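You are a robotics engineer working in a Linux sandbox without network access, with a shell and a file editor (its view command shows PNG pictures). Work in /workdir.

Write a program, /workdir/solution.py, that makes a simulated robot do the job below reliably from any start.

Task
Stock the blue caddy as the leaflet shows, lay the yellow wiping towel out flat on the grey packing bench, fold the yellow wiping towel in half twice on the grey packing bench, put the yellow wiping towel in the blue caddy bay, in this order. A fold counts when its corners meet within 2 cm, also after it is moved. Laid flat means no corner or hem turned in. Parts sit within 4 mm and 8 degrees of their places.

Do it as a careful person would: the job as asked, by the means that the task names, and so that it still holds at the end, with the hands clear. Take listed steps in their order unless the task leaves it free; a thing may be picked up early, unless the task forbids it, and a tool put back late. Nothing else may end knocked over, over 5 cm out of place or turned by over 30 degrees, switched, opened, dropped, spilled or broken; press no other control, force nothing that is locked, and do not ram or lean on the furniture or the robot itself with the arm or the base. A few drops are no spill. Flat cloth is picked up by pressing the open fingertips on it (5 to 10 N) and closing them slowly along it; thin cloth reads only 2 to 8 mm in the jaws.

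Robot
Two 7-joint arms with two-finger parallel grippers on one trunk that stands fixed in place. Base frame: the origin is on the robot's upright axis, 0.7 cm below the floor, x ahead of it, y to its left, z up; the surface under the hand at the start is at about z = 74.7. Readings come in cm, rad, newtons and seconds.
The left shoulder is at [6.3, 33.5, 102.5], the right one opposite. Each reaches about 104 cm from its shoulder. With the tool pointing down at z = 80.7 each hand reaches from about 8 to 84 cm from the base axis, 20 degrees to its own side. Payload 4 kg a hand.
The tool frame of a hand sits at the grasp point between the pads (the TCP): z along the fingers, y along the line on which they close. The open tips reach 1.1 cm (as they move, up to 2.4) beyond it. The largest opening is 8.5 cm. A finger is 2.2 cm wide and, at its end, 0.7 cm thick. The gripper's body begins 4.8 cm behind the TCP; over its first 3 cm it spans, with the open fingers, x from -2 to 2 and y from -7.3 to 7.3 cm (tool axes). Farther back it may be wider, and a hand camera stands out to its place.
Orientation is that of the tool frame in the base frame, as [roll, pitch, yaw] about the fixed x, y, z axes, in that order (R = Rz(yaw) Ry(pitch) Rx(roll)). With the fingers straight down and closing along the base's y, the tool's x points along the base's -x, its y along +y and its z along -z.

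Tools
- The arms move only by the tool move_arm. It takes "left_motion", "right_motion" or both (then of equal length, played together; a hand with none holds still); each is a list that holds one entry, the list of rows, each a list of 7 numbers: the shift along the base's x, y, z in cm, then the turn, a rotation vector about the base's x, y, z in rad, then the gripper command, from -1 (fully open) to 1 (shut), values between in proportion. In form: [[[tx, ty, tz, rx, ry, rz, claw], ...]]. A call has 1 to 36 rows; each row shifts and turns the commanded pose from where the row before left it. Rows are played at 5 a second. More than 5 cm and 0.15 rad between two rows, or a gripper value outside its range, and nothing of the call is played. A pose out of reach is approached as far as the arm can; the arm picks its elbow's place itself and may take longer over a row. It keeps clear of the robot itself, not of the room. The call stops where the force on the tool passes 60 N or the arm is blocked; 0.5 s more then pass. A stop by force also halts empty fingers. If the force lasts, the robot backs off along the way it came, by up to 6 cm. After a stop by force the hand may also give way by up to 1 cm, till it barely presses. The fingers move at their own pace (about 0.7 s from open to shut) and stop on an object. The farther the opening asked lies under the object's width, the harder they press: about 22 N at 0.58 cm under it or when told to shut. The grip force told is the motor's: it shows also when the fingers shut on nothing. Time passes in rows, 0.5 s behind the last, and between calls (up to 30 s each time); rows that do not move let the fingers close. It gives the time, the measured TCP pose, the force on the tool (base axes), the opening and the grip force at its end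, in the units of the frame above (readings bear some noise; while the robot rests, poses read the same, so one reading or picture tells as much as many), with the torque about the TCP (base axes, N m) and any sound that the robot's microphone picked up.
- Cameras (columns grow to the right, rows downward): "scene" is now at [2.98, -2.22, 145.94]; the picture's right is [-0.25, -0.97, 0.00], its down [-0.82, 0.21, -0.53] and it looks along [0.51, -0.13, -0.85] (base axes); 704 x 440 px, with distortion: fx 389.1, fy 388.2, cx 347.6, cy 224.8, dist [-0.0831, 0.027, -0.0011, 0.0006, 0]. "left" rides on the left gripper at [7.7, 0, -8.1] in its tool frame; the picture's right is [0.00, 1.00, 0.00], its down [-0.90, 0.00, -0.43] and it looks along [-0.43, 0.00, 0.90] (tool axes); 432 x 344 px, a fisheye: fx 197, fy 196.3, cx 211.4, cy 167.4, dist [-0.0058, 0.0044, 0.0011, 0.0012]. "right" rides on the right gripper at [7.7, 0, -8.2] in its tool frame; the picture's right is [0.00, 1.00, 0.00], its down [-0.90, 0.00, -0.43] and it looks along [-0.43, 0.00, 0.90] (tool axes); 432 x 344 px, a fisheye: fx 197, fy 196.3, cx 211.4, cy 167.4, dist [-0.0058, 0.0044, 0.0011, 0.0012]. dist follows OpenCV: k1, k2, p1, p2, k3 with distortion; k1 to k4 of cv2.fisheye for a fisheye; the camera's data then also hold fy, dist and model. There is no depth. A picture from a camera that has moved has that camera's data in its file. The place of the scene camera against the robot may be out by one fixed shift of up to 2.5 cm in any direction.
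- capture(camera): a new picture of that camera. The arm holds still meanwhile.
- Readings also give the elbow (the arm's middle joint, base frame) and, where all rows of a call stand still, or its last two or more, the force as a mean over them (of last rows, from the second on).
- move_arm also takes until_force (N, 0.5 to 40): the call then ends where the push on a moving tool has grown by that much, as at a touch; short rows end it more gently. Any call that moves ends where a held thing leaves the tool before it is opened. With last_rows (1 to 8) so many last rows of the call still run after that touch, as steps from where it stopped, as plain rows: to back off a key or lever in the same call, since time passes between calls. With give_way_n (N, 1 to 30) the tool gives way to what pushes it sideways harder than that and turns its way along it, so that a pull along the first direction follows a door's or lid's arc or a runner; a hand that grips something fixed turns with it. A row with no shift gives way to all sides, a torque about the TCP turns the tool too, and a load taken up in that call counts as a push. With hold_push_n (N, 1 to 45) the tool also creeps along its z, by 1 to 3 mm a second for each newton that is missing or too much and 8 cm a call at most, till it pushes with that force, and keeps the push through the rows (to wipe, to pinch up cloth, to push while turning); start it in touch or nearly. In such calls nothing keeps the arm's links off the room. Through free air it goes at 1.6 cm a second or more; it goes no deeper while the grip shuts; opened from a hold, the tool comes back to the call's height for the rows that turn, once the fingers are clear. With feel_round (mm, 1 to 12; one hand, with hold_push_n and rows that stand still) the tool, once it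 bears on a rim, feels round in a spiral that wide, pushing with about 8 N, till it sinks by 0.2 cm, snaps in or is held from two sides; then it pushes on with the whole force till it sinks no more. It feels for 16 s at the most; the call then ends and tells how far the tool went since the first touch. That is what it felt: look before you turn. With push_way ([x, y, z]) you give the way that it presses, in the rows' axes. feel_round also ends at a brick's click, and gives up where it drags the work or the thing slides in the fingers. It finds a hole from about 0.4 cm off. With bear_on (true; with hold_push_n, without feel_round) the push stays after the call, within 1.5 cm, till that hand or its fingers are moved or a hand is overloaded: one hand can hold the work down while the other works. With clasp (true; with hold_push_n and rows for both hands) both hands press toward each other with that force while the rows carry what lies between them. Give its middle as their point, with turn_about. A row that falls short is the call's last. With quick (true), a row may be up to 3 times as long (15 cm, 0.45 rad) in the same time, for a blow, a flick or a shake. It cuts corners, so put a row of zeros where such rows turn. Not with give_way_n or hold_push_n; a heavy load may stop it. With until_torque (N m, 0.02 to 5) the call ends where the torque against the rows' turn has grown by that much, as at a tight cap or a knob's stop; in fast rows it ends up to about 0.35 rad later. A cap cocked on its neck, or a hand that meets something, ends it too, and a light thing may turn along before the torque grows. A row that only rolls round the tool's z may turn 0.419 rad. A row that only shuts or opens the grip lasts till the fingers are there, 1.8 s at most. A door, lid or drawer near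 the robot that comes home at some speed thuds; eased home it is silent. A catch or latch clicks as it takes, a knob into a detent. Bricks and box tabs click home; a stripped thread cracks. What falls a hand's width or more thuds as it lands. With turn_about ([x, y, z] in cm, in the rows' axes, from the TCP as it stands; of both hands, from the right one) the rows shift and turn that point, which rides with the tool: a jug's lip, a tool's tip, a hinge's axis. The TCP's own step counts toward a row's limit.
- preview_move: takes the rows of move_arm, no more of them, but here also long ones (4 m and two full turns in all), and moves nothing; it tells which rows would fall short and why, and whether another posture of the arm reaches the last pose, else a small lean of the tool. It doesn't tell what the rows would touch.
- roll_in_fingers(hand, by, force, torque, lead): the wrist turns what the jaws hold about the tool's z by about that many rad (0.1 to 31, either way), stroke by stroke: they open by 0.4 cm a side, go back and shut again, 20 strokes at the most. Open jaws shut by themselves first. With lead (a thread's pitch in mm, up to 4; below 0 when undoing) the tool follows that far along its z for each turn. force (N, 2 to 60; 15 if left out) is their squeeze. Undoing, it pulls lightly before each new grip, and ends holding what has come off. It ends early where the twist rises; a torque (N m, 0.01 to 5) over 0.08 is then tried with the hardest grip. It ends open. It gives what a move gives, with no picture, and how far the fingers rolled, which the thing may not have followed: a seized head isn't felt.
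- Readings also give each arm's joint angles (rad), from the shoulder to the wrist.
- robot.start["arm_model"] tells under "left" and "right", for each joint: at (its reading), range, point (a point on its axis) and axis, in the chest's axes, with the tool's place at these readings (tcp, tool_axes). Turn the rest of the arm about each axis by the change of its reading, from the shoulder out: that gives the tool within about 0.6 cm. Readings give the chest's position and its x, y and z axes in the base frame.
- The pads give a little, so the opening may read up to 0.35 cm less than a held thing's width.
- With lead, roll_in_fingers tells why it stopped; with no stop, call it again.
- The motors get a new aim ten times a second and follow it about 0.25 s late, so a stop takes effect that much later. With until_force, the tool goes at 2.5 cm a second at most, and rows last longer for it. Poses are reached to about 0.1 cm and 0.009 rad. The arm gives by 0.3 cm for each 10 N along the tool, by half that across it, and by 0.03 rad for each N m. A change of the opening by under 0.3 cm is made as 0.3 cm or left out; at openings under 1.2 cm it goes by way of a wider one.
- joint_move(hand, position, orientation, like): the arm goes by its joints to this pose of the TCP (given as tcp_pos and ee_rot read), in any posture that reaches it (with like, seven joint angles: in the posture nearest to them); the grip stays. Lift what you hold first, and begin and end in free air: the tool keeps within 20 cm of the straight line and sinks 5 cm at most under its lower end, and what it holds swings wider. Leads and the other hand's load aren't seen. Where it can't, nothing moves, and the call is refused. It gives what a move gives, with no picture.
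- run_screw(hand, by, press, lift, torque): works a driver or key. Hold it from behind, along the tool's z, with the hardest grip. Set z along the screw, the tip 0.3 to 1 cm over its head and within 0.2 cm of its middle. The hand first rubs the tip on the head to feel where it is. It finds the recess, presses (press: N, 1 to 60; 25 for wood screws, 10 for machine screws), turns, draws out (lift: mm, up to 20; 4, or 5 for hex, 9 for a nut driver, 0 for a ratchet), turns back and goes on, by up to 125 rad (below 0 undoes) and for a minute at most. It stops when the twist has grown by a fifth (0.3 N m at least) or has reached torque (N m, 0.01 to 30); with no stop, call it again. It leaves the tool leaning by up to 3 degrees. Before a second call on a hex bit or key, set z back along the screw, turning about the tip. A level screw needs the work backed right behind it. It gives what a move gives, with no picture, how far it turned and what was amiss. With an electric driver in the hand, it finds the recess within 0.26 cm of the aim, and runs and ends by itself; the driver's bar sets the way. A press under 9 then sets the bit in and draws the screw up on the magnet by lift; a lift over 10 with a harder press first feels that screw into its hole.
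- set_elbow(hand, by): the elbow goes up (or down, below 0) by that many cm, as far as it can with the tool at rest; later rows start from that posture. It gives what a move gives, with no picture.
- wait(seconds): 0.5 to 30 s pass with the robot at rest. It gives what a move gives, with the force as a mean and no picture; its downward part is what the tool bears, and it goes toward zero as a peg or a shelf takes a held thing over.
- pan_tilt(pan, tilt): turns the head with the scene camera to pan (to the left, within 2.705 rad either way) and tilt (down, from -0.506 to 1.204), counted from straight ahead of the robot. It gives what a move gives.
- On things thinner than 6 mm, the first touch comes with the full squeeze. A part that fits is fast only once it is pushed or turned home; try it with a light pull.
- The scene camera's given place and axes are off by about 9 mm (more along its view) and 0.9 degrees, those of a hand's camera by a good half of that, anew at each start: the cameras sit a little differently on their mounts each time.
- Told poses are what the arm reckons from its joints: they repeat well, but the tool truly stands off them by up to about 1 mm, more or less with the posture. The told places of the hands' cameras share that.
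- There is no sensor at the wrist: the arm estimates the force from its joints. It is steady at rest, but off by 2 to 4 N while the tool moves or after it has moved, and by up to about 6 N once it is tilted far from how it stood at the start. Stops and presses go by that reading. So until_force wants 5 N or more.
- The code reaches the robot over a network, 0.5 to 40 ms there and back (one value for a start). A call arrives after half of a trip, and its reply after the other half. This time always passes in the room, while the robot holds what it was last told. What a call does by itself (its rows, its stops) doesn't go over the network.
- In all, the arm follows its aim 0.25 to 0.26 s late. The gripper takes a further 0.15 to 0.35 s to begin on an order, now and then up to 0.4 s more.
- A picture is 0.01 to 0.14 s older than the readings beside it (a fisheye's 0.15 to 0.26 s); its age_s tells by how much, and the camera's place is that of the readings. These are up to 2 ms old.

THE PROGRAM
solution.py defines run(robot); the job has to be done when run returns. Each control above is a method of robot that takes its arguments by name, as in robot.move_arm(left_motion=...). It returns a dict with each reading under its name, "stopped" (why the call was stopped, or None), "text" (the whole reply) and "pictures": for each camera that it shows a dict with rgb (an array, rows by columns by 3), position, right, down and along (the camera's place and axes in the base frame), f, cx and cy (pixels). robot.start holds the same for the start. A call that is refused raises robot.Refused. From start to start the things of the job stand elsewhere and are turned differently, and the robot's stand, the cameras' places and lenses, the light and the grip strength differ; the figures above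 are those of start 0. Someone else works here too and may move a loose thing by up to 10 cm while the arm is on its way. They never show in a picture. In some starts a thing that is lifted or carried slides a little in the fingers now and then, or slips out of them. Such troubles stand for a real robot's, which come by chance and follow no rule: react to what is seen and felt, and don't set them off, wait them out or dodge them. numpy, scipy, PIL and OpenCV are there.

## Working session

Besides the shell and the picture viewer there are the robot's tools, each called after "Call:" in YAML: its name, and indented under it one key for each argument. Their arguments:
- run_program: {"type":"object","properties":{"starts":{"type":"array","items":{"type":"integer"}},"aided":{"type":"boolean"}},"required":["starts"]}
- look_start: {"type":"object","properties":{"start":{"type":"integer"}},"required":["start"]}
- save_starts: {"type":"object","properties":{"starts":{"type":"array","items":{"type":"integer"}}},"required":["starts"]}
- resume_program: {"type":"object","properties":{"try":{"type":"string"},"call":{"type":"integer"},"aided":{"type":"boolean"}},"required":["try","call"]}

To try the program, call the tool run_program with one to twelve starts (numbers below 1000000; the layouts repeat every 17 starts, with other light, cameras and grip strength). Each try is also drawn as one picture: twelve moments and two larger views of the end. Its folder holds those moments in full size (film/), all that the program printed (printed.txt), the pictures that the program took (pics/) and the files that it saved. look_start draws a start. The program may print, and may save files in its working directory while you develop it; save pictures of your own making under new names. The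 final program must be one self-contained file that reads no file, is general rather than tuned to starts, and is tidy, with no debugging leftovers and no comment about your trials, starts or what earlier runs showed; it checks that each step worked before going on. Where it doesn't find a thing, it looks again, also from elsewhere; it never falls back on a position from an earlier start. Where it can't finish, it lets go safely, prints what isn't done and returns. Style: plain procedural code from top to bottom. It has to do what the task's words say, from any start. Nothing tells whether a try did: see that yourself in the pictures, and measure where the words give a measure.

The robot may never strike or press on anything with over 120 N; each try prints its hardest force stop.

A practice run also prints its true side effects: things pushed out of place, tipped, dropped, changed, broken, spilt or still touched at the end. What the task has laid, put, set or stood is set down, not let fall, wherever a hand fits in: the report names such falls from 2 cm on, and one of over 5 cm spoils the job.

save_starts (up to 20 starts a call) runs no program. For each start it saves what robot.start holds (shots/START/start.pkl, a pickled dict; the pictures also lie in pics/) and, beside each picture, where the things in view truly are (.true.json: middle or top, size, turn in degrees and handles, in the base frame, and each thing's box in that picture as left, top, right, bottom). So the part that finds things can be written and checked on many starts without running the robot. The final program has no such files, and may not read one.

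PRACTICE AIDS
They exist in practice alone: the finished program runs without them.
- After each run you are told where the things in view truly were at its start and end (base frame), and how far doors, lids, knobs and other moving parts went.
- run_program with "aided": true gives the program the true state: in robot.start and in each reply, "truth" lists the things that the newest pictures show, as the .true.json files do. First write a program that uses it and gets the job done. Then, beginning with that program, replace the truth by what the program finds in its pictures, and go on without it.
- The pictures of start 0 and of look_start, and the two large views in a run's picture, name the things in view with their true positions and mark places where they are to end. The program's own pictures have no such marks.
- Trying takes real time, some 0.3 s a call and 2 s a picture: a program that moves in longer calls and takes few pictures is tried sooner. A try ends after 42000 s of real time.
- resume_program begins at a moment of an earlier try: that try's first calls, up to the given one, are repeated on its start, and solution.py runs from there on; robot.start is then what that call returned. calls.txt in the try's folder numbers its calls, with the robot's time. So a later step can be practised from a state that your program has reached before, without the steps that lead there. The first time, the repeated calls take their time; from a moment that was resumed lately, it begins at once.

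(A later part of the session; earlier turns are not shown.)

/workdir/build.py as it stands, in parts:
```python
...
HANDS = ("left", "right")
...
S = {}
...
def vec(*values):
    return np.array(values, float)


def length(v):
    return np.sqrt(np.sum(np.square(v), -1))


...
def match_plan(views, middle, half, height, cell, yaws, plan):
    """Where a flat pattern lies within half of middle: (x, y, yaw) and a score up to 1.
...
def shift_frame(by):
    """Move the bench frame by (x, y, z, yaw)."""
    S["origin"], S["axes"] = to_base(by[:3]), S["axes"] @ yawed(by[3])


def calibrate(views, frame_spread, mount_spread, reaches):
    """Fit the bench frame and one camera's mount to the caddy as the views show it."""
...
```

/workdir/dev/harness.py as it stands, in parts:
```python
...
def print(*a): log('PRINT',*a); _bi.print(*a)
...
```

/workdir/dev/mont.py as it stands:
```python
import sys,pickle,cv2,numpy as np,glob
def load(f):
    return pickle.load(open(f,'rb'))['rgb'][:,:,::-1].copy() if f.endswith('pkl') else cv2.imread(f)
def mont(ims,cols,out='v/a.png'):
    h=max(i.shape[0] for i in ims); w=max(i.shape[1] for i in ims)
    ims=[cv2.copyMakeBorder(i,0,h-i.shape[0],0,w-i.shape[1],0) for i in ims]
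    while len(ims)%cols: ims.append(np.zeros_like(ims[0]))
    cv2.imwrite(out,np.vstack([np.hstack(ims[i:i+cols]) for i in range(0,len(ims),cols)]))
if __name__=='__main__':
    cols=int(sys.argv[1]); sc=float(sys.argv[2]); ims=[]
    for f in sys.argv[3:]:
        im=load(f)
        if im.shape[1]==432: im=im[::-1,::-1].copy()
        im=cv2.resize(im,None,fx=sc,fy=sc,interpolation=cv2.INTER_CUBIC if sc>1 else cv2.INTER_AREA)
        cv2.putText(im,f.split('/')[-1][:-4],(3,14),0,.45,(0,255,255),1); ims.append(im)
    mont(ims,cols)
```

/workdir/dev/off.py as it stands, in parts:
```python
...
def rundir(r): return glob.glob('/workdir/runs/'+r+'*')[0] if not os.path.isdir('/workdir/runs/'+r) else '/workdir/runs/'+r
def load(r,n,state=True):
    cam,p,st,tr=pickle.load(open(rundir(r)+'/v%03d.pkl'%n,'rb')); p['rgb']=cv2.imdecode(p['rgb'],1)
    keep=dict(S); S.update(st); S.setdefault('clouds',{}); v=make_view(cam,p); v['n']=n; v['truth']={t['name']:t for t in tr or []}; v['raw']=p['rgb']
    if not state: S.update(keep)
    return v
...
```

View /workdir/v/a.png

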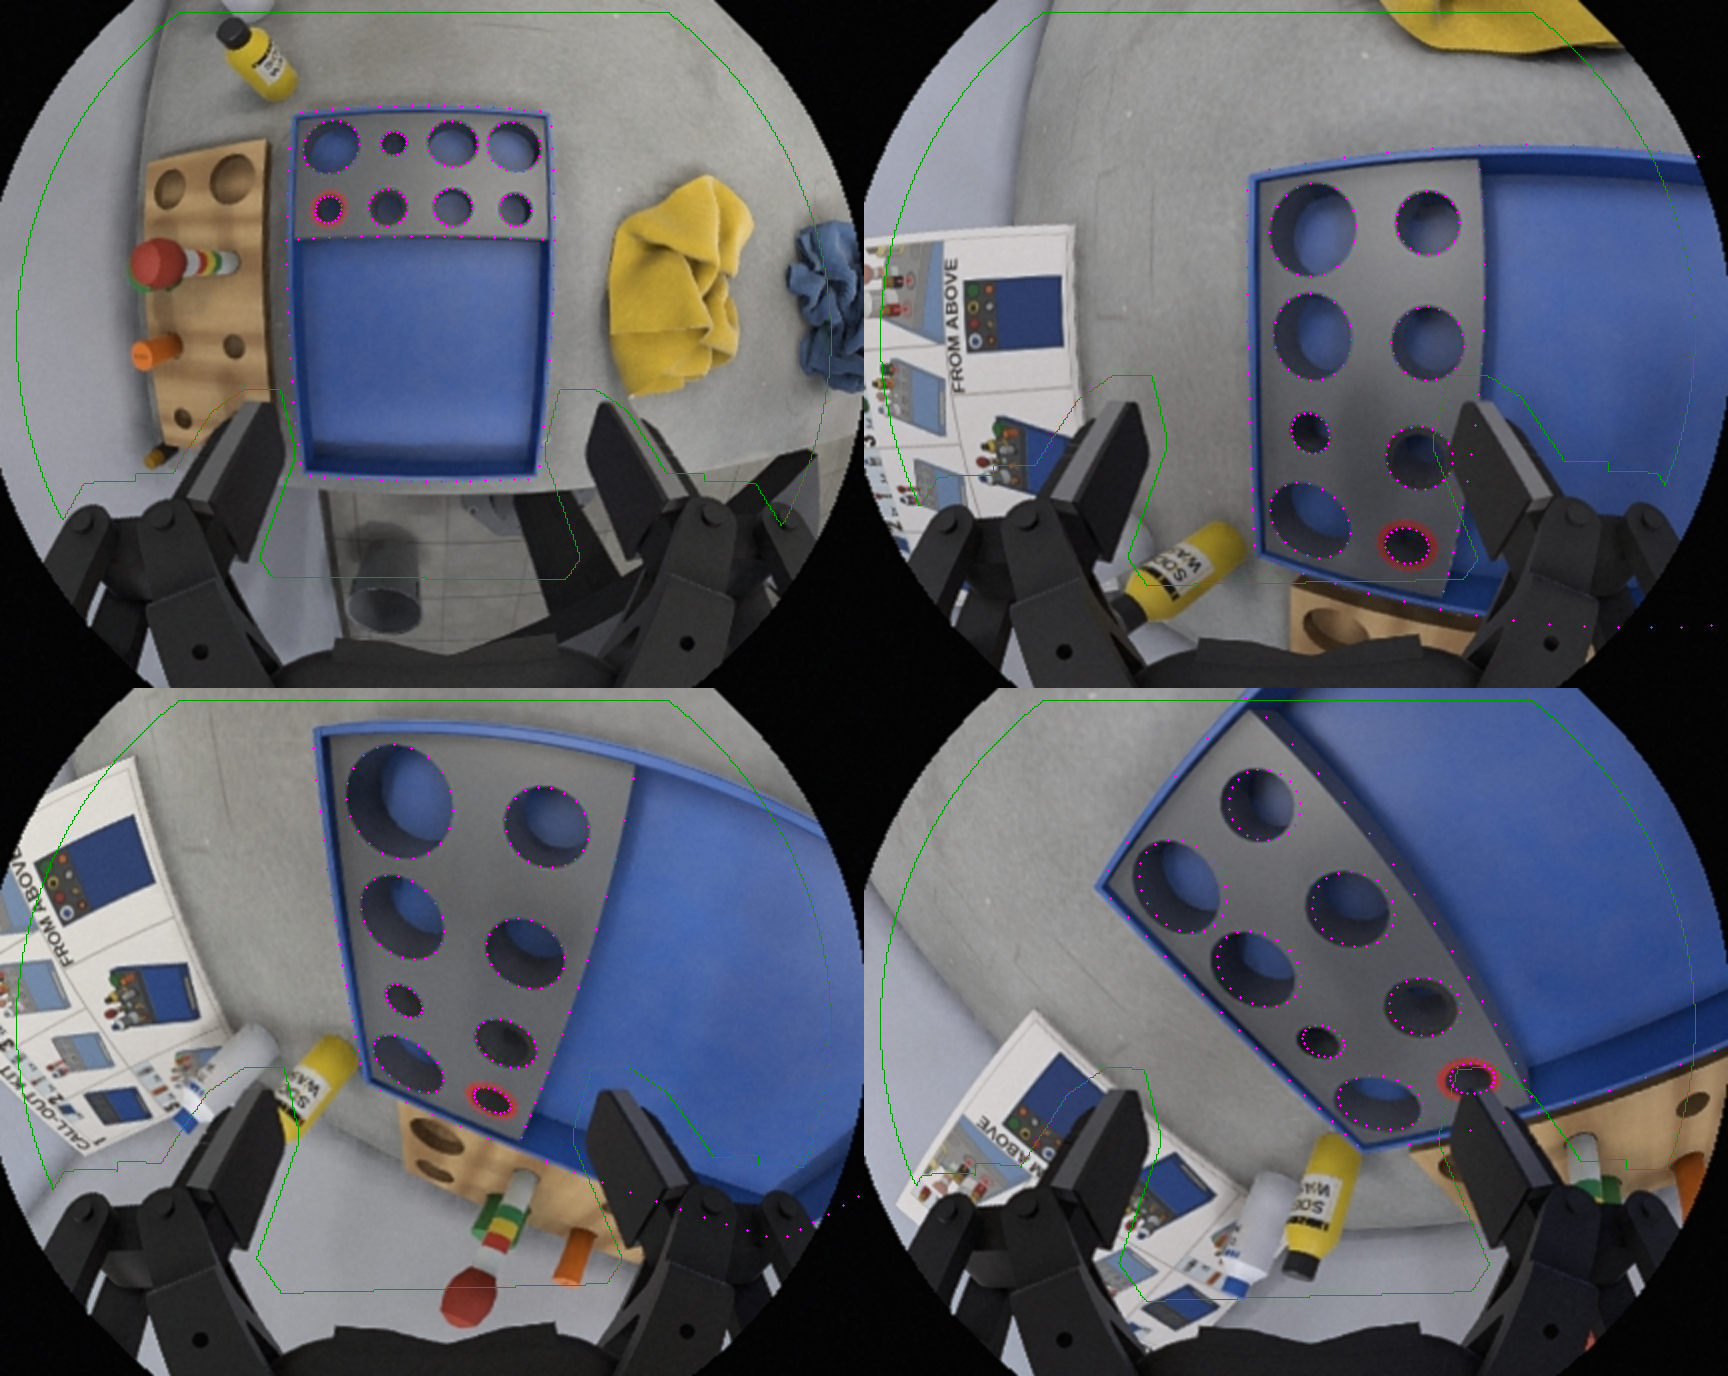

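```bash
cd /workdir && cat > dev/e47.py <<'E'
exec(open('/workdir/dev/off.py').read())
for r in sys.argv[1:]:
    out=[]; ref={}
    rows=[]
    for f in sorted(glob.glob(rundir(r)+'/v*.pkl')):
        cam,p,st,tr=pickle.load(open(f,'rb'))
        if cam=='scene': continue
        rd=st['reading']; R=Rotation.from_euler('xyz',rd[cam+'_ee_rot']).as_matrix()
        off=(np.array(p['position'])-rd[cam+'_tcp_pos'])@R
        ax=np.array([p[k] for k in ('right','down','along')])@R
        rows.append((int(f[-7:-4]),cam,off,ax,p.get('age_s')))
    for cam in HANDS:
        rr=[x for x in rows if x[1]==cam]
        if not rr: continue
        m=np.median([x[2] for x in rr],0); A=np.median([x[3] for x in rr],0)
        for n,c,off,ax,age in rr:
            d=length(off-m); a=np.degrees(np.abs(ax-A).max())
            if d>0.04 or a>0.15: out.append('%d%s:%.2f/%.2f'%(n,c[0],d,a))
    print(r,len(rows),' '.join(out))
E
python3 dev/e47.py $(ls -d runs/072_* runs/066_* | xargs -n1 basename); sed -n 20,32p runs/072_start81/calls.txt | cut -c1-200; cat dev/harness.py | head -70
```

```text
066_start151 0 
066_start152 0 
066_start153 0 
066_start154 0 
066_start155 0 
066_start156 0 
066_start157 0 
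066_start158 0 
066_start159 0 
066_start160 0 
066_start161 0 
066_start162 0 
072_start115 94 31l:0.05/0.09 37l:0.04/0.07 56l:0.04/0.03 66l:0.04/0.01 70l:0.05/0.14 81l:0.04/0.04 94l:0.05/0.08 122l:0.04/0.08 22r:0.01/0.16 23r:0.06/0.09 76r:0.06/0.06
072_start166 109 6l:0.03/0.16 11l:0.04/0.06 14l:0.07/0.10 16l:0.04/0.02 28l:0.05/0.09 36l:0.02/0.16 44l:0.04/0.11 62l:0.05/0.08 69l:0.05/0.05 116l:0.05/0.06 120l:0.04/0.06 129l:0.04/0.05 132l:0.05/0.08 151l:0.04/0.08 160r:0.06/0.07
072_start169 67 17l:0.04/0.05 29l:0.04/0.05 43l:0.05/0.09 74l:0.05/0.05 84l:0.04/0.07 96l:0.04/0.06
072_start170 88 8l:0.03/0.15 14l:0.05/0.08 28l:0.03/0.18 33l:0.04/0.09 43l:0.04/0.12 47l:0.05/0.20 51l:0.02/0.17 53l:0.04/0.17 55l:0.03/0.20 59l:0.04/0.08 63l:0.01/0.16 64l:0.03/0.17 65l:0.04/0.21 67l:0.04/0.21 78l:0.04/0.05 83l:0.03/0.16 93l:0.05/0.03 101l:0.01/0.15 102l:0.02/0.16 118l:0.03/0.18 121l:0.05/0.05
072_start171 90 4l:0.04/0.04 14l:0.05/0.14 29l:0.02/0.17 45l:0.01/0.17 46l:0.03/0.17 47l:0.03/0.18 49l:0.02/0.23 51l:0.03/0.17 52l:0.03/0.18 53l:0.02/0.20 55l:0.03/0.19 59l:0.05/0.07 77l:0.02/0.16 84l:0.05/0.09 100l:0.03/0.16 104l:0.04/0.06 107l:0.06/0.08
072_start172 99 3l:0.05/0.08 18l:0.04/0.09 45l:0.04/0.03 46l:0.05/0.08 55l:0.03/0.18 71l:0.06/0.07 73l:0.06/0.07 76l:0.02/0.16 78l:0.04/0.09 86l:0.05/0.10 89l:0.03/0.18 103l:0.06/0.02 118l:0.04/0.10 121l:0.05/0.05 122l:0.05/0.06 124l:0.04/0.16
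072_start173 69 16l:0.04/0.07 20l:0.04/0.02 52l:0.05/0.07 59l:0.05/0.07 65l:0.06/0.11 94l:0.05/0.06
072_start174 69 8l:0.05/0.07 16l:0.04/0.07 17l:0.04/0.06 52l:0.05/0.05
072_start175 66 3l:0.05/0.03 20l:0.05/0.06 21l:0.04/0.08 39l:0.04/0.07 54l:0.04/0.11 57l:0.04/0.07 73l:0.04/0.12 78l:0.06/0.05 93l:0.04/0.07 95l:0.04/0.06
072_start176 72 3l:0.04/0.07 33l:0.05/0.04 34l:0.05/0.08 37l:0.05/0.11 40l:0.04/0.03 49l:0.05/0.05 85l:0.05/0.08 102l:0.04/0.01
072_start177 131 21l:0.05/0.06 22l:0.06/0.05 25l:0.06/0.04 29l:0.04/0.09 47l:0.05/0.03 48l:0.05/0.09 54l:0.05/0.08 55l:0.04/0.08 58l:0.05/0.06 71l:0.04/0.08 76l:0.04/0.04 90l:0.05/0.05 97l:0.07/0.07 100l:0.04/0.03 107l:0.05/0.06 116l:0.04/0.06 127l:0.05/0.08 162l:0.04/0.03 166l:0.05/0.06 173l:0.04/0.05
072_start81 18 6l:0.05/0.08 14l:0.05/0.03
20 36.6 s capture
21 41.0 s joint_move
22 41.0 s capture
23 43.4 s move_arm
24 43.5 s capture
25 46.1 s joint_move
26 46.1 s capture
27 48.8 s move_arm
28 48.8 s capture
29 50.5 s move_arm
30 51.4 s move_arm
31 53.1 s move_arm
32 57.9 s move_arm

# ===== development harness (not part of the final program) =====
import pickle as _pk, time as _time, os as _os, copy as _copy, traceback as _tb, builtins as _bi, json as _json
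np.set_printoptions(precision=2,suppress=True,linewidth=200)
_D={'n':0,'pic':0,'truth':{}}
_NAMES={'hydrometer':'bulb hydrometer','water bottle':'top-up water bottle','grease tub':'terminal grease tub','soda bottle':'soda wash bottle','minus adapter':'minus post adapter','plus adapter':'plus post adapter','fuse tube':'spare fuse tube','brush':'terminal brush'}
def _fmt(a):
    if isinstance(a,(float,np.floating)): return f'{a:.2f}'
    if isinstance(a,(tuple,list)): return '('+' '.join(_fmt(b) for b in a)+')'
    if isinstance(a,dict): return 'view%s'%a.get('n') if 'rgb' in a else '{'+' '.join(f'{k}:{_fmt(v)}' for k,v in a.items())+'}'
    if isinstance(a,np.ndarray) and a.shape==(3,3): return 'R(%.0f,%.0f,%.0f)'%(np.degrees(heading(a[:,1]))-90,np.degrees(np.arctan2(a[2,0]*-1,-a[2,2])),np.degrees(np.arcsin(a[2,1].clip(-1,1))))
    if isinstance(a,np.ndarray) and a.size>16: return 'arr%s'%(a.shape,)
    if callable(a): return a.__name__
    return ' '.join(str(a).split())
def log(*a):
    if 'f' not in _D: _D['f']=open('log.txt','w')
    _bi.print(*[_fmt(x) for x in a],file=_D['f'],flush=True)
def print(*a): log('PRINT',*a); _bi.print(*a)
def _state(): return _copy.deepcopy({k:v for k,v in S.items() if k not in('robot','clouds')})
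def true_part(name):
    t=_D['truth'].get(_NAMES[name])
    return None if t is None else (to_bench(t['centre']),t['tilt'],t['yaw'])
class _Robot:
    def __init__(s,r): s.r=r; s.start=r.start; s.Refused=r.Refused
    def __getattr__(s,name):
        def f(**k):
            _D['n']+=1
            if _D['n']>_D.get('limit',1150) or _time.time()-_D.setdefault('t0',_time.time())>_D.get('real',7800): raise RuntimeError('dev limit')
            try: r=getattr(s.r,name)(**k)
            except s.Refused as e: log('!! REFUSED',_D['n'],name,str(e)); raise
            if name=='capture':
                _D['truth'].update({t['name']:t for t in r.get('truth') or []}); _D['last_truth']=r.get('truth'); return r
            hands=[h for h in HANDS if h+'_motion' in k or k.get('hand')==h]
            old=S['reading']; S['reading']=r
            log('   #%d'%_D['n'],name[:5],'t%.0f'%r['time_s'],*[x for h in hands for x in (h[0],*pose(h),'F',np.round(r[h+'_wrist_force']).astype(int),'w',opening(h),'q3',joint_angles(h)[2],'ey',to_bench(r[h+'_elbow'])[1])],{a:b for a,b in k.items() if a.startswith(('until','hold','feel','give'))} or '')
            S['reading']=old
            x=[l for l in r['text'].split('\n') if not l.startswith(('time_s','left_','right_','chest','head pan','taken','left joints allow','right joints allow','stops so far')) and 'as was asked' not in l]
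            if x: log('!! NOTE',_D['n'],' | '.join(x))
            return r
        return f
_make_view=make_view
def make_view(camera,picture):
    _D['pic']+=1; v=_make_view(camera,picture); v['n']=_D['pic']
    p=dict(picture); p['rgb']=cv2.imencode('.png',p['rgb'])[1]
    _pk.dump((camera,p,_state(),_D.get('last_truth')),open('v%03d.pkl'%_D['pic'],'wb')); log('   #%d pic'%_D['n'],_D['pic'],camera)
    return v
def _trace(name,args=9,mark=False):
    if name not in globals(): return
    g=globals()[name]
    def f(*a,**k):
        t=_time.process_time()
        if mark:
            log('>>',name,*a[:args],'at call',_D['n']); _pk.dump(_state(),open('ck%d.pkl'%_D['n'],'wb'))
        try: r=g(*a,**k)
        except Trouble as e: log('!! TROUBLE in',name,str(e)); raise
        log(' =',name,*a[:args],'->',r,'[%.1fs]'%(_time.process_time()-t)); return r
    f.__name__=name; globals()[name]=f
exec(open('/workdir/dev/traces.py').read())
_run=globals().get('dev_run') or run
def run(robot):
    try: _run(_Robot(robot))
    except Exception as e: log('!! CRASH',_tb.format_exc()[-900:]); _bi.print('CRASH',repr(e)[:100])
def resume(robot,folder,call):
    S.clear(); S.update(_pk.load(open(f'/workdir/runs/{folder}/ck{call}.pkl','rb')),robot=robot,clouds={}); _D['n']=call
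    if 'left_tcp_pos' in robot.start: S['reading']=robot.start
```

```bash
cd /workdir && cat > dev/e46.py <<'E'
exec(open('/workdir/dev/off.py').read())
def first(r,n,reaches,heights):
    views=[load(r,n)]
    opts=[(*match_plan(views,(0,0),15,2.5+h,0.4,np.radians(np.arange(-180,180,1.5)),caddy_plan),h) for h in heights]
    place,sc,h=max(opts,key=lambda o:o[1])
    shift_frame(vec(place[0],place[1],h,place[2]))
    return views,'%s h%.1f sc%.2f %.2f'%(place,h,sc,calibrate(views,1.0,0.3,reaches))
for r,n in (('072_start81',2),('072_start81',3),('072_start81',4),('068_start81',2),('072_start166',2),('072_start170',2)):
    for reaches,heights in (((6,4,3,2),(0,)),((10,8,6,4,3,2),(0,)),((6,4,3,2),(-2,0,2))):
        print(r,n,reaches,heights,first(r,n,reaches,heights)[1])
for reaches in ((6,4,3,2),(10,8,6,4,3,2),(12,8,5,3,2)):
    views,_=first('072_start81',4,(6,4,3,2),(0,)); views.append(load('072_start81',5,False))
    print(reaches,calibrate(views,1.0,0.3,reaches),calibrate(views[-1:],1e-4,1e-4,(2,)),S['mount']['left'])
E
python3 dev/e46.py; grep -c "measure_frame -> False" runs/0[567]*/log.txt | grep -v ":0"; ls runs/0[567]*/log.txt | wc -l
```

```text
072_start81 2 (6, 4, 3, 2) (0,) [-5.   -6.2  -1.54] h0.0 sc0.44 0.29
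072_start81 2 (10, 8, 6, 4, 3, 2) (0,) [-5.   -6.2  -1.54] h0.0 sc0.44 0.34
072_start81 2 (6, 4, 3, 2) (-2, 0, 2) [ 1.8 -2.2  0. ] h2.0 sc0.55 0.78
072_start81 3 (6, 4, 3, 2) (0,) [-1.8  -1.4  -0.03] h0.0 sc0.46 0.21
072_start81 3 (10, 8, 6, 4, 3, 2) (0,) [-1.8  -1.4  -0.03] h0.0 sc0.46 0.28
072_start81 3 (6, 4, 3, 2) (-2, 0, 2) [-4.6   5.    1.57] h2.0 sc0.58 0.81
072_start81 4 (6, 4, 3, 2) (0,) [-2.2   7.4   1.57] h0.0 sc0.47 0.80
072_start81 4 (10, 8, 6, 4, 3, 2) (0,) [-2.2   7.4   1.57] h0.0 sc0.47 0.80
072_start81 4 (6, 4, 3, 2) (-2, 0, 2) [-2.2   7.    1.57] h2.0 sc0.65 0.80
068_start81 2 (6, 4, 3, 2) (0,) [-5.   -6.6  -1.54] h0.0 sc0.44 0.25
068_start81 2 (10, 8, 6, 4, 3, 2) (0,) [-5.   -6.6  -1.54] h0.0 sc0.44 0.34
068_start81 2 (6, 4, 3, 2) (-2, 0, 2) [ 1.8 -2.2  0. ] h2.0 sc0.56 0.79
072_start166 2 (6, 4, 3, 2) (0,) [-1.8 -1.8  0. ] h0.0 sc0.51 0.79
072_start166 2 (10, 8, 6, 4, 3, 2) (0,) [-1.8 -1.8  0. ] h0.0 sc0.51 0.79
072_start166 2 (6, 4, 3, 2) (-2, 0, 2) [-1.8 -1.8  0. ] h2.0 sc0.56 0.78
072_start170 2 (6, 4, 3, 2) (0,) [-2.2 -1.4  0. ] h0.0 sc0.55 0.82
072_start170 2 (10, 8, 6, 4, 3, 2) (0,) [-2.2 -1.4  0. ] h0.0 sc0.55 0.82
072_start170 2 (6, 4, 3, 2) (-2, 0, 2) [-2.2  -1.4   0.03] h2.0 sc0.56 0.84
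(6, 4, 3, 2) 0.5340659340659341 0.2336448598130841 [-0.02  0.13  0.44  0.   -0.   -0.  ]
(10, 8, 6, 4, 3, 2) 0.8725274725274725 0.9534883720930233 [-0.26  0.67  0.88  0.01  0.    0.  ]
(12, 8, 5, 3, 2) 0.8681318681318682 0.9534883720930233 [-0.26  0.67  0.88  0.01  0.    0.  ]
runs/055_start27/log.txt:1
runs/060_start120/log.txt:1
runs/061_start133/log.txt:1
runs/068_start164/log.txt:1
runs/068_start81/log.txt:1
runs/069_start30/log.txt:1
runs/072_start81/log.txt:3
121
```

```bash
cd /workdir && cat dev/traces.py | head -80; grep -h -A1 "= corner_gap" runs/072_start175/log.txt runs/072_start172/log.txt | cut -c1-220
```

```text
for _n,_a in (('search_part',1),('measure_frame',0),('aim_head',0),('pick_up',1),('insert',1),('is_seated',1),('transfer',1)): _trace(_n,_a)
for _n in ('stock_part','survey','fetch'): _trace(_n,1,True)
_rc=refit_caddy
def refit_caddy(v):
    r=_rc(v); log(' = caddy',r,S['caddy']); return r
_mb=measure_bench
def measure_bench(v): _mb(v); log('BENCH',S['wall'],S['front'],S['back'],S['stand'])
_fp=fit_part
def fit_part(*a,**k): _D['fit']=r=_fp(*a,**k); return r
_ch=check_hold
def check_hold(name,*a):
    hold=S['hold']; r=_ch(name,*a); p,R=pose('left'); t=true_part(name); new=S['hold']
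    log('HOLD',name[:5],r,'dfoot',R@(new[0]-hold[0]),'dax',(R@(new[1]-hold[1]))[:2],*(['Terr',t[0]-p-R@(new[0]+new[1]*part_height(name)/2),t[1]] if t else []),'w',opening('left'),'pic',_D['pic']-1); return r
_pt=plan_transfer
def plan_transfer(name,ends):
    t=_time.process_time(); r=_pt(name,ends); log('PLAN',name[:5],S['parts'].get(name),'true',true_part(name),'hold',r[0],'to',r[1],r[2][1][1],r[2][-2][1],'%.0fs'%(_time.process_time()-t)); return r
_is=is_seated
def is_seated(name):
    _D['fit']=None; r=_is(name); t=true_part(name); f=_D['fit']
    if f: log('SEAT',name[:5],r,f[0]-seat(name),f[1][:2],f[2],*(['T',t[0]-seat(name)-UP*part_height(name)/2,t[1]] if t else []))
    return r
def mark(): pass
def tw(tag=''):
    t={t['name']:t for t in _D.get('last_truth') or []}.get('yellow wiping towel')
    if t:
        c=to_bench(t['own_corners']); d=length((c[:,None]-c)[...,:2]); g=d.max() if d.max()<20 else min(max(d[0,1],d[2,3]),max(d[0,3],d[1,2]))
        log('TW',tag,_D['pic'],' '.join('(%.1f %.1f %.1f)'%tuple(q) for q in c),'open',t['lies_open'],'top %.1f'%(t['top_z']-S['origin'][2]),'GAP %.1f'%g if g<8 and tag=='see' else '')
_carry=carry
def carry(*a,**k):
    _carry(*a,**k)
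    if _D.get('film'): look('scene'); tw('carry')
_st=see_towel
def see_towel(*a,**k): r=_st(*a,**k); tw('see'); log('QUAD',area(r),' '.join('(%.1f %.1f)'%tuple(q[:2]) for q in four_corners(r))); return r
for _n in ('mark','trail','spread','turn_over','fold_first','fold_second','stow'): _trace(_n,0,True)
_trace('plan_pinch',0)
_pinch=pinch
def pinch(*a,**k):
    try: return _pinch(*a,**k)
    finally:
        if _D.get('film'):
            for h in S['pinched']: look(h)
            tw('pinch')
def tc():
    look('scene'); tw('tc'); return np.array([to_bench(q)*[1,1,0] for q in _D['truth']['yellow wiping towel']['own_corners']])
def prep(robot):
    begin(robot); find_caddy(); park("right"); measure_frame(); park("left"); aim_head()
    S.update(wall=32.6,front=-20.4,back=39.2,stand=vec(-.5,21.2,0),stocked=list(HOLES),parts={n:(seat(n),UP) for n in HOLES})
    choose_site(); log('SITE',S['site'],S['heaps'])
_co=corners_of
def corners_of(o): r=_co(o); log('TIPS',' '.join('%.0f(%.0f %.0f %.0f°)'%(a,*p[:2],np.degrees(heading(w))) for a,p,w in r)); return r
_sw=sweep
def sweep(hands,push,width,*a):
    _sw(hands,push,width,*a)
    if not width: log('RES pinch',*[x for h in hands for x in (h[0],opening(h))])
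def res(tag,yaw=0):
    if 'yellow wiping towel' not in _D['truth']: return
    c=to_bench(_D['truth']['yellow wiping towel']['own_corners'])
    if tag=='f1':
        i=np.argsort(c[:,0]); n,f=i[:2],i[2:]
        hems=[(a,b) for a in f for b in n if (a-b)%2]
        if len(hems)!=2: log('RES f1 ??',c); _D['order']=[0,1,2,3]; return
        lo,up=sorted(hems,key=lambda h:c[h[0],2]+c[h[1],2]); _D['order']=[lo[0],up[0],up[1],lo[1]]; c=c[_D['order']]
        log('RES f1 far (%.1f %.1f) near (%.1f %.1f)'%(*(c[1]-c[0])[:2],*(c[2]-c[3])[:2]))
    else:
        c=c[_D['order']]@facing(yaw); log('RES',tag,*[a+'('+' '.join('%.1f'%v for v in (c[1:,k]-c[0,k] if k<2 else c[3:,2]))+')' for k,a in enumerate('xyz')],'GAP %.1f'%length((c[:,None]-c)[...,:2]).max())
_isf=is_folded
def is_folded(o,times,*a,**k):
    r=_isf(o,times,*a,**k)
    if times==1 and r: res('f1')
    if not r: log('RES notfolded',times)
    return r
_cg=corner_gap
def corner_gap(o,deg):
    r,lag=_cg(o,deg); log('CLOSE',_D['pic'],'lag',lag)
    if 'order' in _D and 'yellow wiping towel' in _D['truth']: res('%s%d est%.1f'%('B' if deg else 'b',_D['pic'],r),deg)
    else: log('RES est%.1f'%r)
    return r,lag
for _n in ('unfold','do_towel'): _trace(_n,0,True)
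def pop():
    import fcntl
```

```bash
cd /workdir && cat dev/e43.py dev/e44.py dev/e41.py; ls dev/d*.py | tail -5
```

```text
import glob,re,numpy as np,sys
rows=[]
num=lambda s:np.array(list(map(float,re.findall(r'-?\d+\.\d',s))))
for f in sorted(glob.glob('runs/0[6-9]*/log.txt')):
    if int(f[5:8])<int(sys.argv[1]): continue
    prev=None; st=None; k=0
    for l in open(f):
        if l.startswith('>> '): prev=st=None; k=0
        m=re.search(r't\d+ (\w) .*R\((.*?)\).* w 1.[23].*until_force',l)
        if m: st=m[1],list(map(int,m[2].split(',')))
        if re.match(r'RES [bB]\d+ est',l):
            v=num(l)
            if prev is not None and st: d=v-prev; k+=1; rows.append((l[4],st[0],abs(st[1][1]),st[1][0],f[5:8]+'_'+f.split('start')[1][:-8],k,'dx %.1f %.1f %.1f dy %.1f %.1f %.1f gap %.1f>%.1f'%(*d[1:7],prev[-1],v[-1])))
            prev=v; st=None
for r in sorted(rows): print(*r)
import glob,re,numpy as np,sys
rows=[]
num=lambda s:np.array(list(map(float,re.findall(r'-?\d+\.\d+',s))))
for f in sorted(glob.glob('runs/0[5-9]*/log.txt')):
    if int(f[5:8])<int(sys.argv[1]): continue
    L=open(f).read().split('\n'); 
    for i,l in enumerate(L):
        if l.strip().startswith('= fold_second'):
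            b=next((x for x in L[i:i+30] if re.match(r'RES b\d+ est',x)),None)
            tw=[x for x in L[i::-1] if x.startswith('TW see')]
            if not b or len(tw)<2: continue
            now=num(next(x for x in L[i:] if x.startswith('TW see')))[:12].reshape(4,3); k=now[:,2].argmax()
            once,flat=[num(x)[:12].reshape(4,3) for x in tw[:2]]
            up=np.argsort(np.abs(once[:,0]-once[k,0])+(np.arange(4)==k)*99)[0]
            p=[x for x in L[i::-1] if x.startswith('RES pinch')]
            rows.append((num(b)[7],f[5:8]+'_'+f.split('start')[1][:-8],'flat %s%s %.1f'%('NF'[int(flat[k,0]>0)],'RL'[int(flat[k,1]>-29)],flat[k,2]),'once %.1f %.1f'%(once[k,2],once[up,2]),'dx %.1f'%(once[up,0]-once[k,0]),'w',*num(p[0])))
for r in sorted(rows): print(*r)
import glob,re,numpy as np
rows=[]
for f in sorted(glob.glob('runs/0[5-9]*/log.txt')):
    L=open(f).read().split('\n'); 
    for i,l in enumerate(L):
        if l.strip().startswith('= fold_second'):
            mv=[x for x in L[i-6:i] if ' move_ ' in x][-3:]
            t=[[int(m.split(',')[2]) for m in re.findall(r'R\(([^)]*)\)',x)] for x in mv[:2]]
            b=next((x for x in L[i:i+30] if re.match(r'RES b\d+ est',x)),None)
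            f1=next((x for x in L[i::-1] if x.startswith('RES f1')),'')
            if b and int(f[5:8])>=58: rows.append((t[0][0],f[5:8]+'_'+f.split('start')[1][:-8],t,f1[7:],re.sub(r'RES b\d+ ','',b)))
for r in sorted(rows): print(*r[1:])
dev/d5.py
dev/d6.py
dev/d7.py
dev/d8.py
dev/d9.py
```

```bash
cd /workdir && for f in runs/072_*/log.txt; do grep -E "^(CLOSE|RES [bB][0-9])" $f | paste - - | sed "s|^|${f:14:3} |" | awk '{$2="";$3="";$6="";print}'; done; cat dev/e36.py; ls runs/06[0189]*/v001.pkl | wc -l
```

```text
115   lag 1.37  b92 est1.5 x(0.6 1.8 0.2) y(0.3 0.5 -0.1) z(2.0) GAP 1.9
115   lag 1.85  B96 est2.1 x(0.9 1.6 -0.1) y(0.5 0.5 -0.1) z(2.7) GAP 1.8
115   lag 1.29  B99 est2.2 x(1.0 1.8 0.5) y(0.5 0.5 0.2) z(2.8) GAP 1.9
115   lag 1.64  b115 est2.2 x(0.6 1.3 -0.4) y(0.9 1.5 0.1) z(2.1) GAP 2.2
115   lag 1.58  b118 est2.1 x(0.7 1.4 -0.2) y(0.7 1.3 -0.0) z(2.1) GAP 2.1
115   lag 1.44  b121 est1.9 x(0.8 1.6 -0.2) y(0.6 1.0 0.1) z(2.1) GAP 2.0
115   lag 1.47  b124 est1.8 x(0.8 1.7 -0.1) y(0.5 0.9 0.1) z(2.1) GAP 1.9
115   lag 1.57  B128 est1.7 x(0.8 0.9 -0.6) y(0.3 0.7 0.2) z(2.7) GAP 1.6
115   lag 1.32  B131 est1.4 x(0.8 1.1 -0.2) y(0.3 0.7 0.2) z(2.7) GAP 1.4
115   lag 0.73  B134 est0.9 x(0.8 1.2 0.4) y(0.2 0.5 0.1) z(2.7) GAP 1.3
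166   lag 1.77  b104 est1.9 x(1.0 1.8 0.0) y(0.5 0.7 0.0) z(2.1) GAP 1.9
166   lag 1.59  b107 est1.6 x(1.0 1.9 0.3) y(0.5 0.7 0.2) z(2.0) GAP 2.1
166   lag 1.98  B111 est6.1 x(0.3 0.5 -1.5) y(0.8 1.2 1.0) z(2.5) GAP 2.1
166   lag 0.99  b131 est2.4 x(0.5 5.9 3.8) y(1.2 -4.9 -6.6) z(1.0) GAP 8.4
169   lag 1.49  b89 est1.5 x(0.0 0.3 -1.0) y(1.3 1.1 1.1) z(2.0) GAP 1.5
169   lag 1.61  B93 est1.7 x(0.3 0.5 -1.1) y(0.9 0.5 0.4) z(2.5) GAP 1.6
169   lag 1.21  B96 est1.3 x(0.2 0.4 -0.8) y(0.9 0.5 0.4) z(2.5) GAP 1.2
170   lag 4.79  b89 est4.9 x(0.4 0.9 -6.9) y(0.4 0.6 -0.3) z(3.5) GAP 7.8
170   lag 2.69  b92 est3.3 x(0.3 0.8 -2.0) y(0.5 0.7 1.6) z(1.8) GAP 3.0
170   lag 1.95  b95 est2.3 x(0.4 1.0 -0.9) y(0.4 0.6 1.3) z(1.8) GAP 2.0
170   lag 1.95  b98 est2.4 x(0.5 1.0 -0.9) y(0.5 0.6 1.5) z(1.8) GAP 2.1
170   lag 1.93  b101 est2.5 x(0.5 1.1 -0.9) y(0.4 0.6 1.5) z(1.8) GAP 2.2
170   lag 1.64  b121 est1.7 x(0.9 0.6 -0.8) y(0.4 0.7 0.1) z(3.4) GAP 1.7
170   lag 1.90  B125 est1.9 x(0.5 0.3 -1.7) y(0.4 0.8 0.7) z(3.7) GAP 2.1
170   lag 1.20  B128 est1.2 x(0.5 0.5 -0.8) y(0.4 0.8 0.5) z(3.3) GAP 1.3
172   lag 1.10  b127 est1.1 x(0.3 0.9 -0.1) y(0.7 1.6 1.4) z(2.1) GAP 1.8
172   lag 1.65  B131 est1.6 x(0.5 1.8 0.1) y(0.7 1.4 1.4) z(2.5) GAP 2.3
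172   lag 1.29  B134 est1.3 x(0.4 1.7 0.3) y(0.8 1.5 1.4) z(2.5) GAP 2.3
173   lag 1.50  b89 est1.6 x(0.5 0.7 -1.2) y(0.4 1.2 0.6) z(3.5) GAP 1.9
173   lag 1.90  B93 est1.9 x(0.9 0.8 -1.3) y(0.3 0.8 0.3) z(4.0) GAP 2.2
173   lag 1.70  B96 est1.7 x(1.0 0.8 -1.0) y(0.3 0.8 0.4) z(3.9) GAP 2.0
173   lag 1.35  B99 est1.4 x(0.9 0.8 -0.7) y(0.3 0.9 0.4) z(4.0) GAP 1.6
174   lag 2.59  b89 est2.7 x(0.5 0.7 -1.0) y(0.7 0.8 0.1) z(3.6) GAP 1.8
174   lag 1.65  b92 est1.7 x(0.5 0.7 -0.7) y(0.7 0.8 0.4) z(3.1) GAP 1.4
174   lag 1.70  B96 est1.7 x(0.4 0.4 -1.4) y(0.4 0.3 0.0) z(3.6) GAP 1.9
174   lag 1.05  B99 est1.2 x(0.3 0.4 -0.8) y(0.4 0.3 -0.1) z(3.5) GAP 1.3
175   lag 0.00  b91 est0.7 x(0.4 0.9 -1.6) y(0.6 0.3 -1.0) z(4.0) GAP 2.8
175   lag 0.00  B95 est0.7 x(0.4 0.7 -2.2) y(0.3 -0.3 -0.9) z(4.5) GAP 2.9
176   lag 1.70  b94 est1.7 x(0.3 1.0 -0.4) y(0.6 0.9 0.7) z(2.1) GAP 1.5
176   lag 1.81  B98 est1.8 x(0.3 0.5 -1.3) y(0.3 0.3 0.4) z(2.6) GAP 1.7
176   lag 1.85  B101 est1.9 x(0.3 0.5 -1.3) y(0.4 0.3 0.6) z(2.6) GAP 1.8
176   lag 0.45  B104 est0.6 x(0.4 0.6 0.1) y(0.4 0.3 0.1) z(2.6) GAP 0.6
177   lag 2.67  b127 est2.7 x(0.7 1.2 -1.4) y(1.1 1.2 0.0) z(3.9) GAP 2.9
177   lag 2.31  b130 est2.3 x(0.7 1.3 -0.8) y(1.1 1.1 0.6) z(3.6) GAP 2.2
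177   lag 2.12  b133 est2.1 x(0.9 1.5 -0.7) y(1.1 1.0 0.6) z(3.6) GAP 2.2
177   lag 1.86  b136 est1.9 x(1.1 1.6 -0.6) y(0.8 0.5 0.8) z(3.6) GAP 2.2
177   lag 2.12  b139 est2.9 x(1.2 1.7 -0.6) y(0.8 0.4 1.6) z(3.6) GAP 2.6
177   lag 2.20  b162 est2.2 x(0.3 1.0 -1.0) y(0.6 1.0 0.1) z(3.1) GAP 2.1
177   lag 1.56  b165 est1.6 x(0.4 1.2 -0.2) y(0.6 0.9 0.4) z(2.6) GAP 1.5
177   lag 1.50  B169 est1.6 x(0.2 0.6 -1.0) y(0.6 0.9 0.4) z(3.0) GAP 1.6
177   lag 1.60  B172 est1.6 x(0.2 0.6 -1.0) y(0.6 0.9 0.4) z(3.0) GAP 1.6
177   lag 0.70  B175 est0.7 x(0.3 0.7 0.1) y(0.6 0.9 0.6) z(3.0) GAP 1.1
# benchmark of layer_corners on all CLOSE views; cached
exec(open('/workdir/dev/off.py').read())
import re
def cases(runs):
    out=[]
    for d in sorted(sum([glob.glob('/workdir/runs/'+r+'*') for r in runs],[])):
        Q=None
        for l in open(d+'/log.txt'):
            if l.startswith('QUAD'): Q=np.array([[float(a),float(b),0] for a,b in re.findall(r'\((\S+) (\S+)\)',l)])
            m=re.match(r'RES ([bB])(\d+) est(\S+)',l)
            if m:
                deg=-90 if m[1]=='B' else 0
                q=np.roll(Q,-np.argmin((Q+np.roll(Q,-1,0))@flat_way(deg)),0)
                out.append((os.path.basename(d),int(m[2]),m[1]=='B',q,float(m[3])))
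    return out
def bench(fn,runs=('060','061','063','064'),show=.45):
    errs=[]
    for d,n,bay,Q,est in cases(runs):
        v=load(d,n); pts=fn(v,Q[3]+(2.0+CADDY_FLOOR*bay)*UP,unit([Q[0]-Q[3],Q[2]-Q[3]]))
        c=to_bench(v['truth']['yellow wiping towel']['own_corners']); z=c[:,2].max()-CADDY_FLOOR*bay; c=c[:,:2]
        e,t=length(pts[:,None]-pts).max(),length(c[:,None]-c).max(); errs.append(e-t)
        if abs(e-t)>show and min(e,t)<2.4: print('%s:%d %.1f/%.1f z%.1f'%(d,n,e,t,z),end=' | ')
    errs=np.array(errs); print('\n',len(errs),'median',np.median(errs),'mad',np.median(abs(errs-np.median(errs))))
if __name__=='__main__': bench(layer_corners)
40
```

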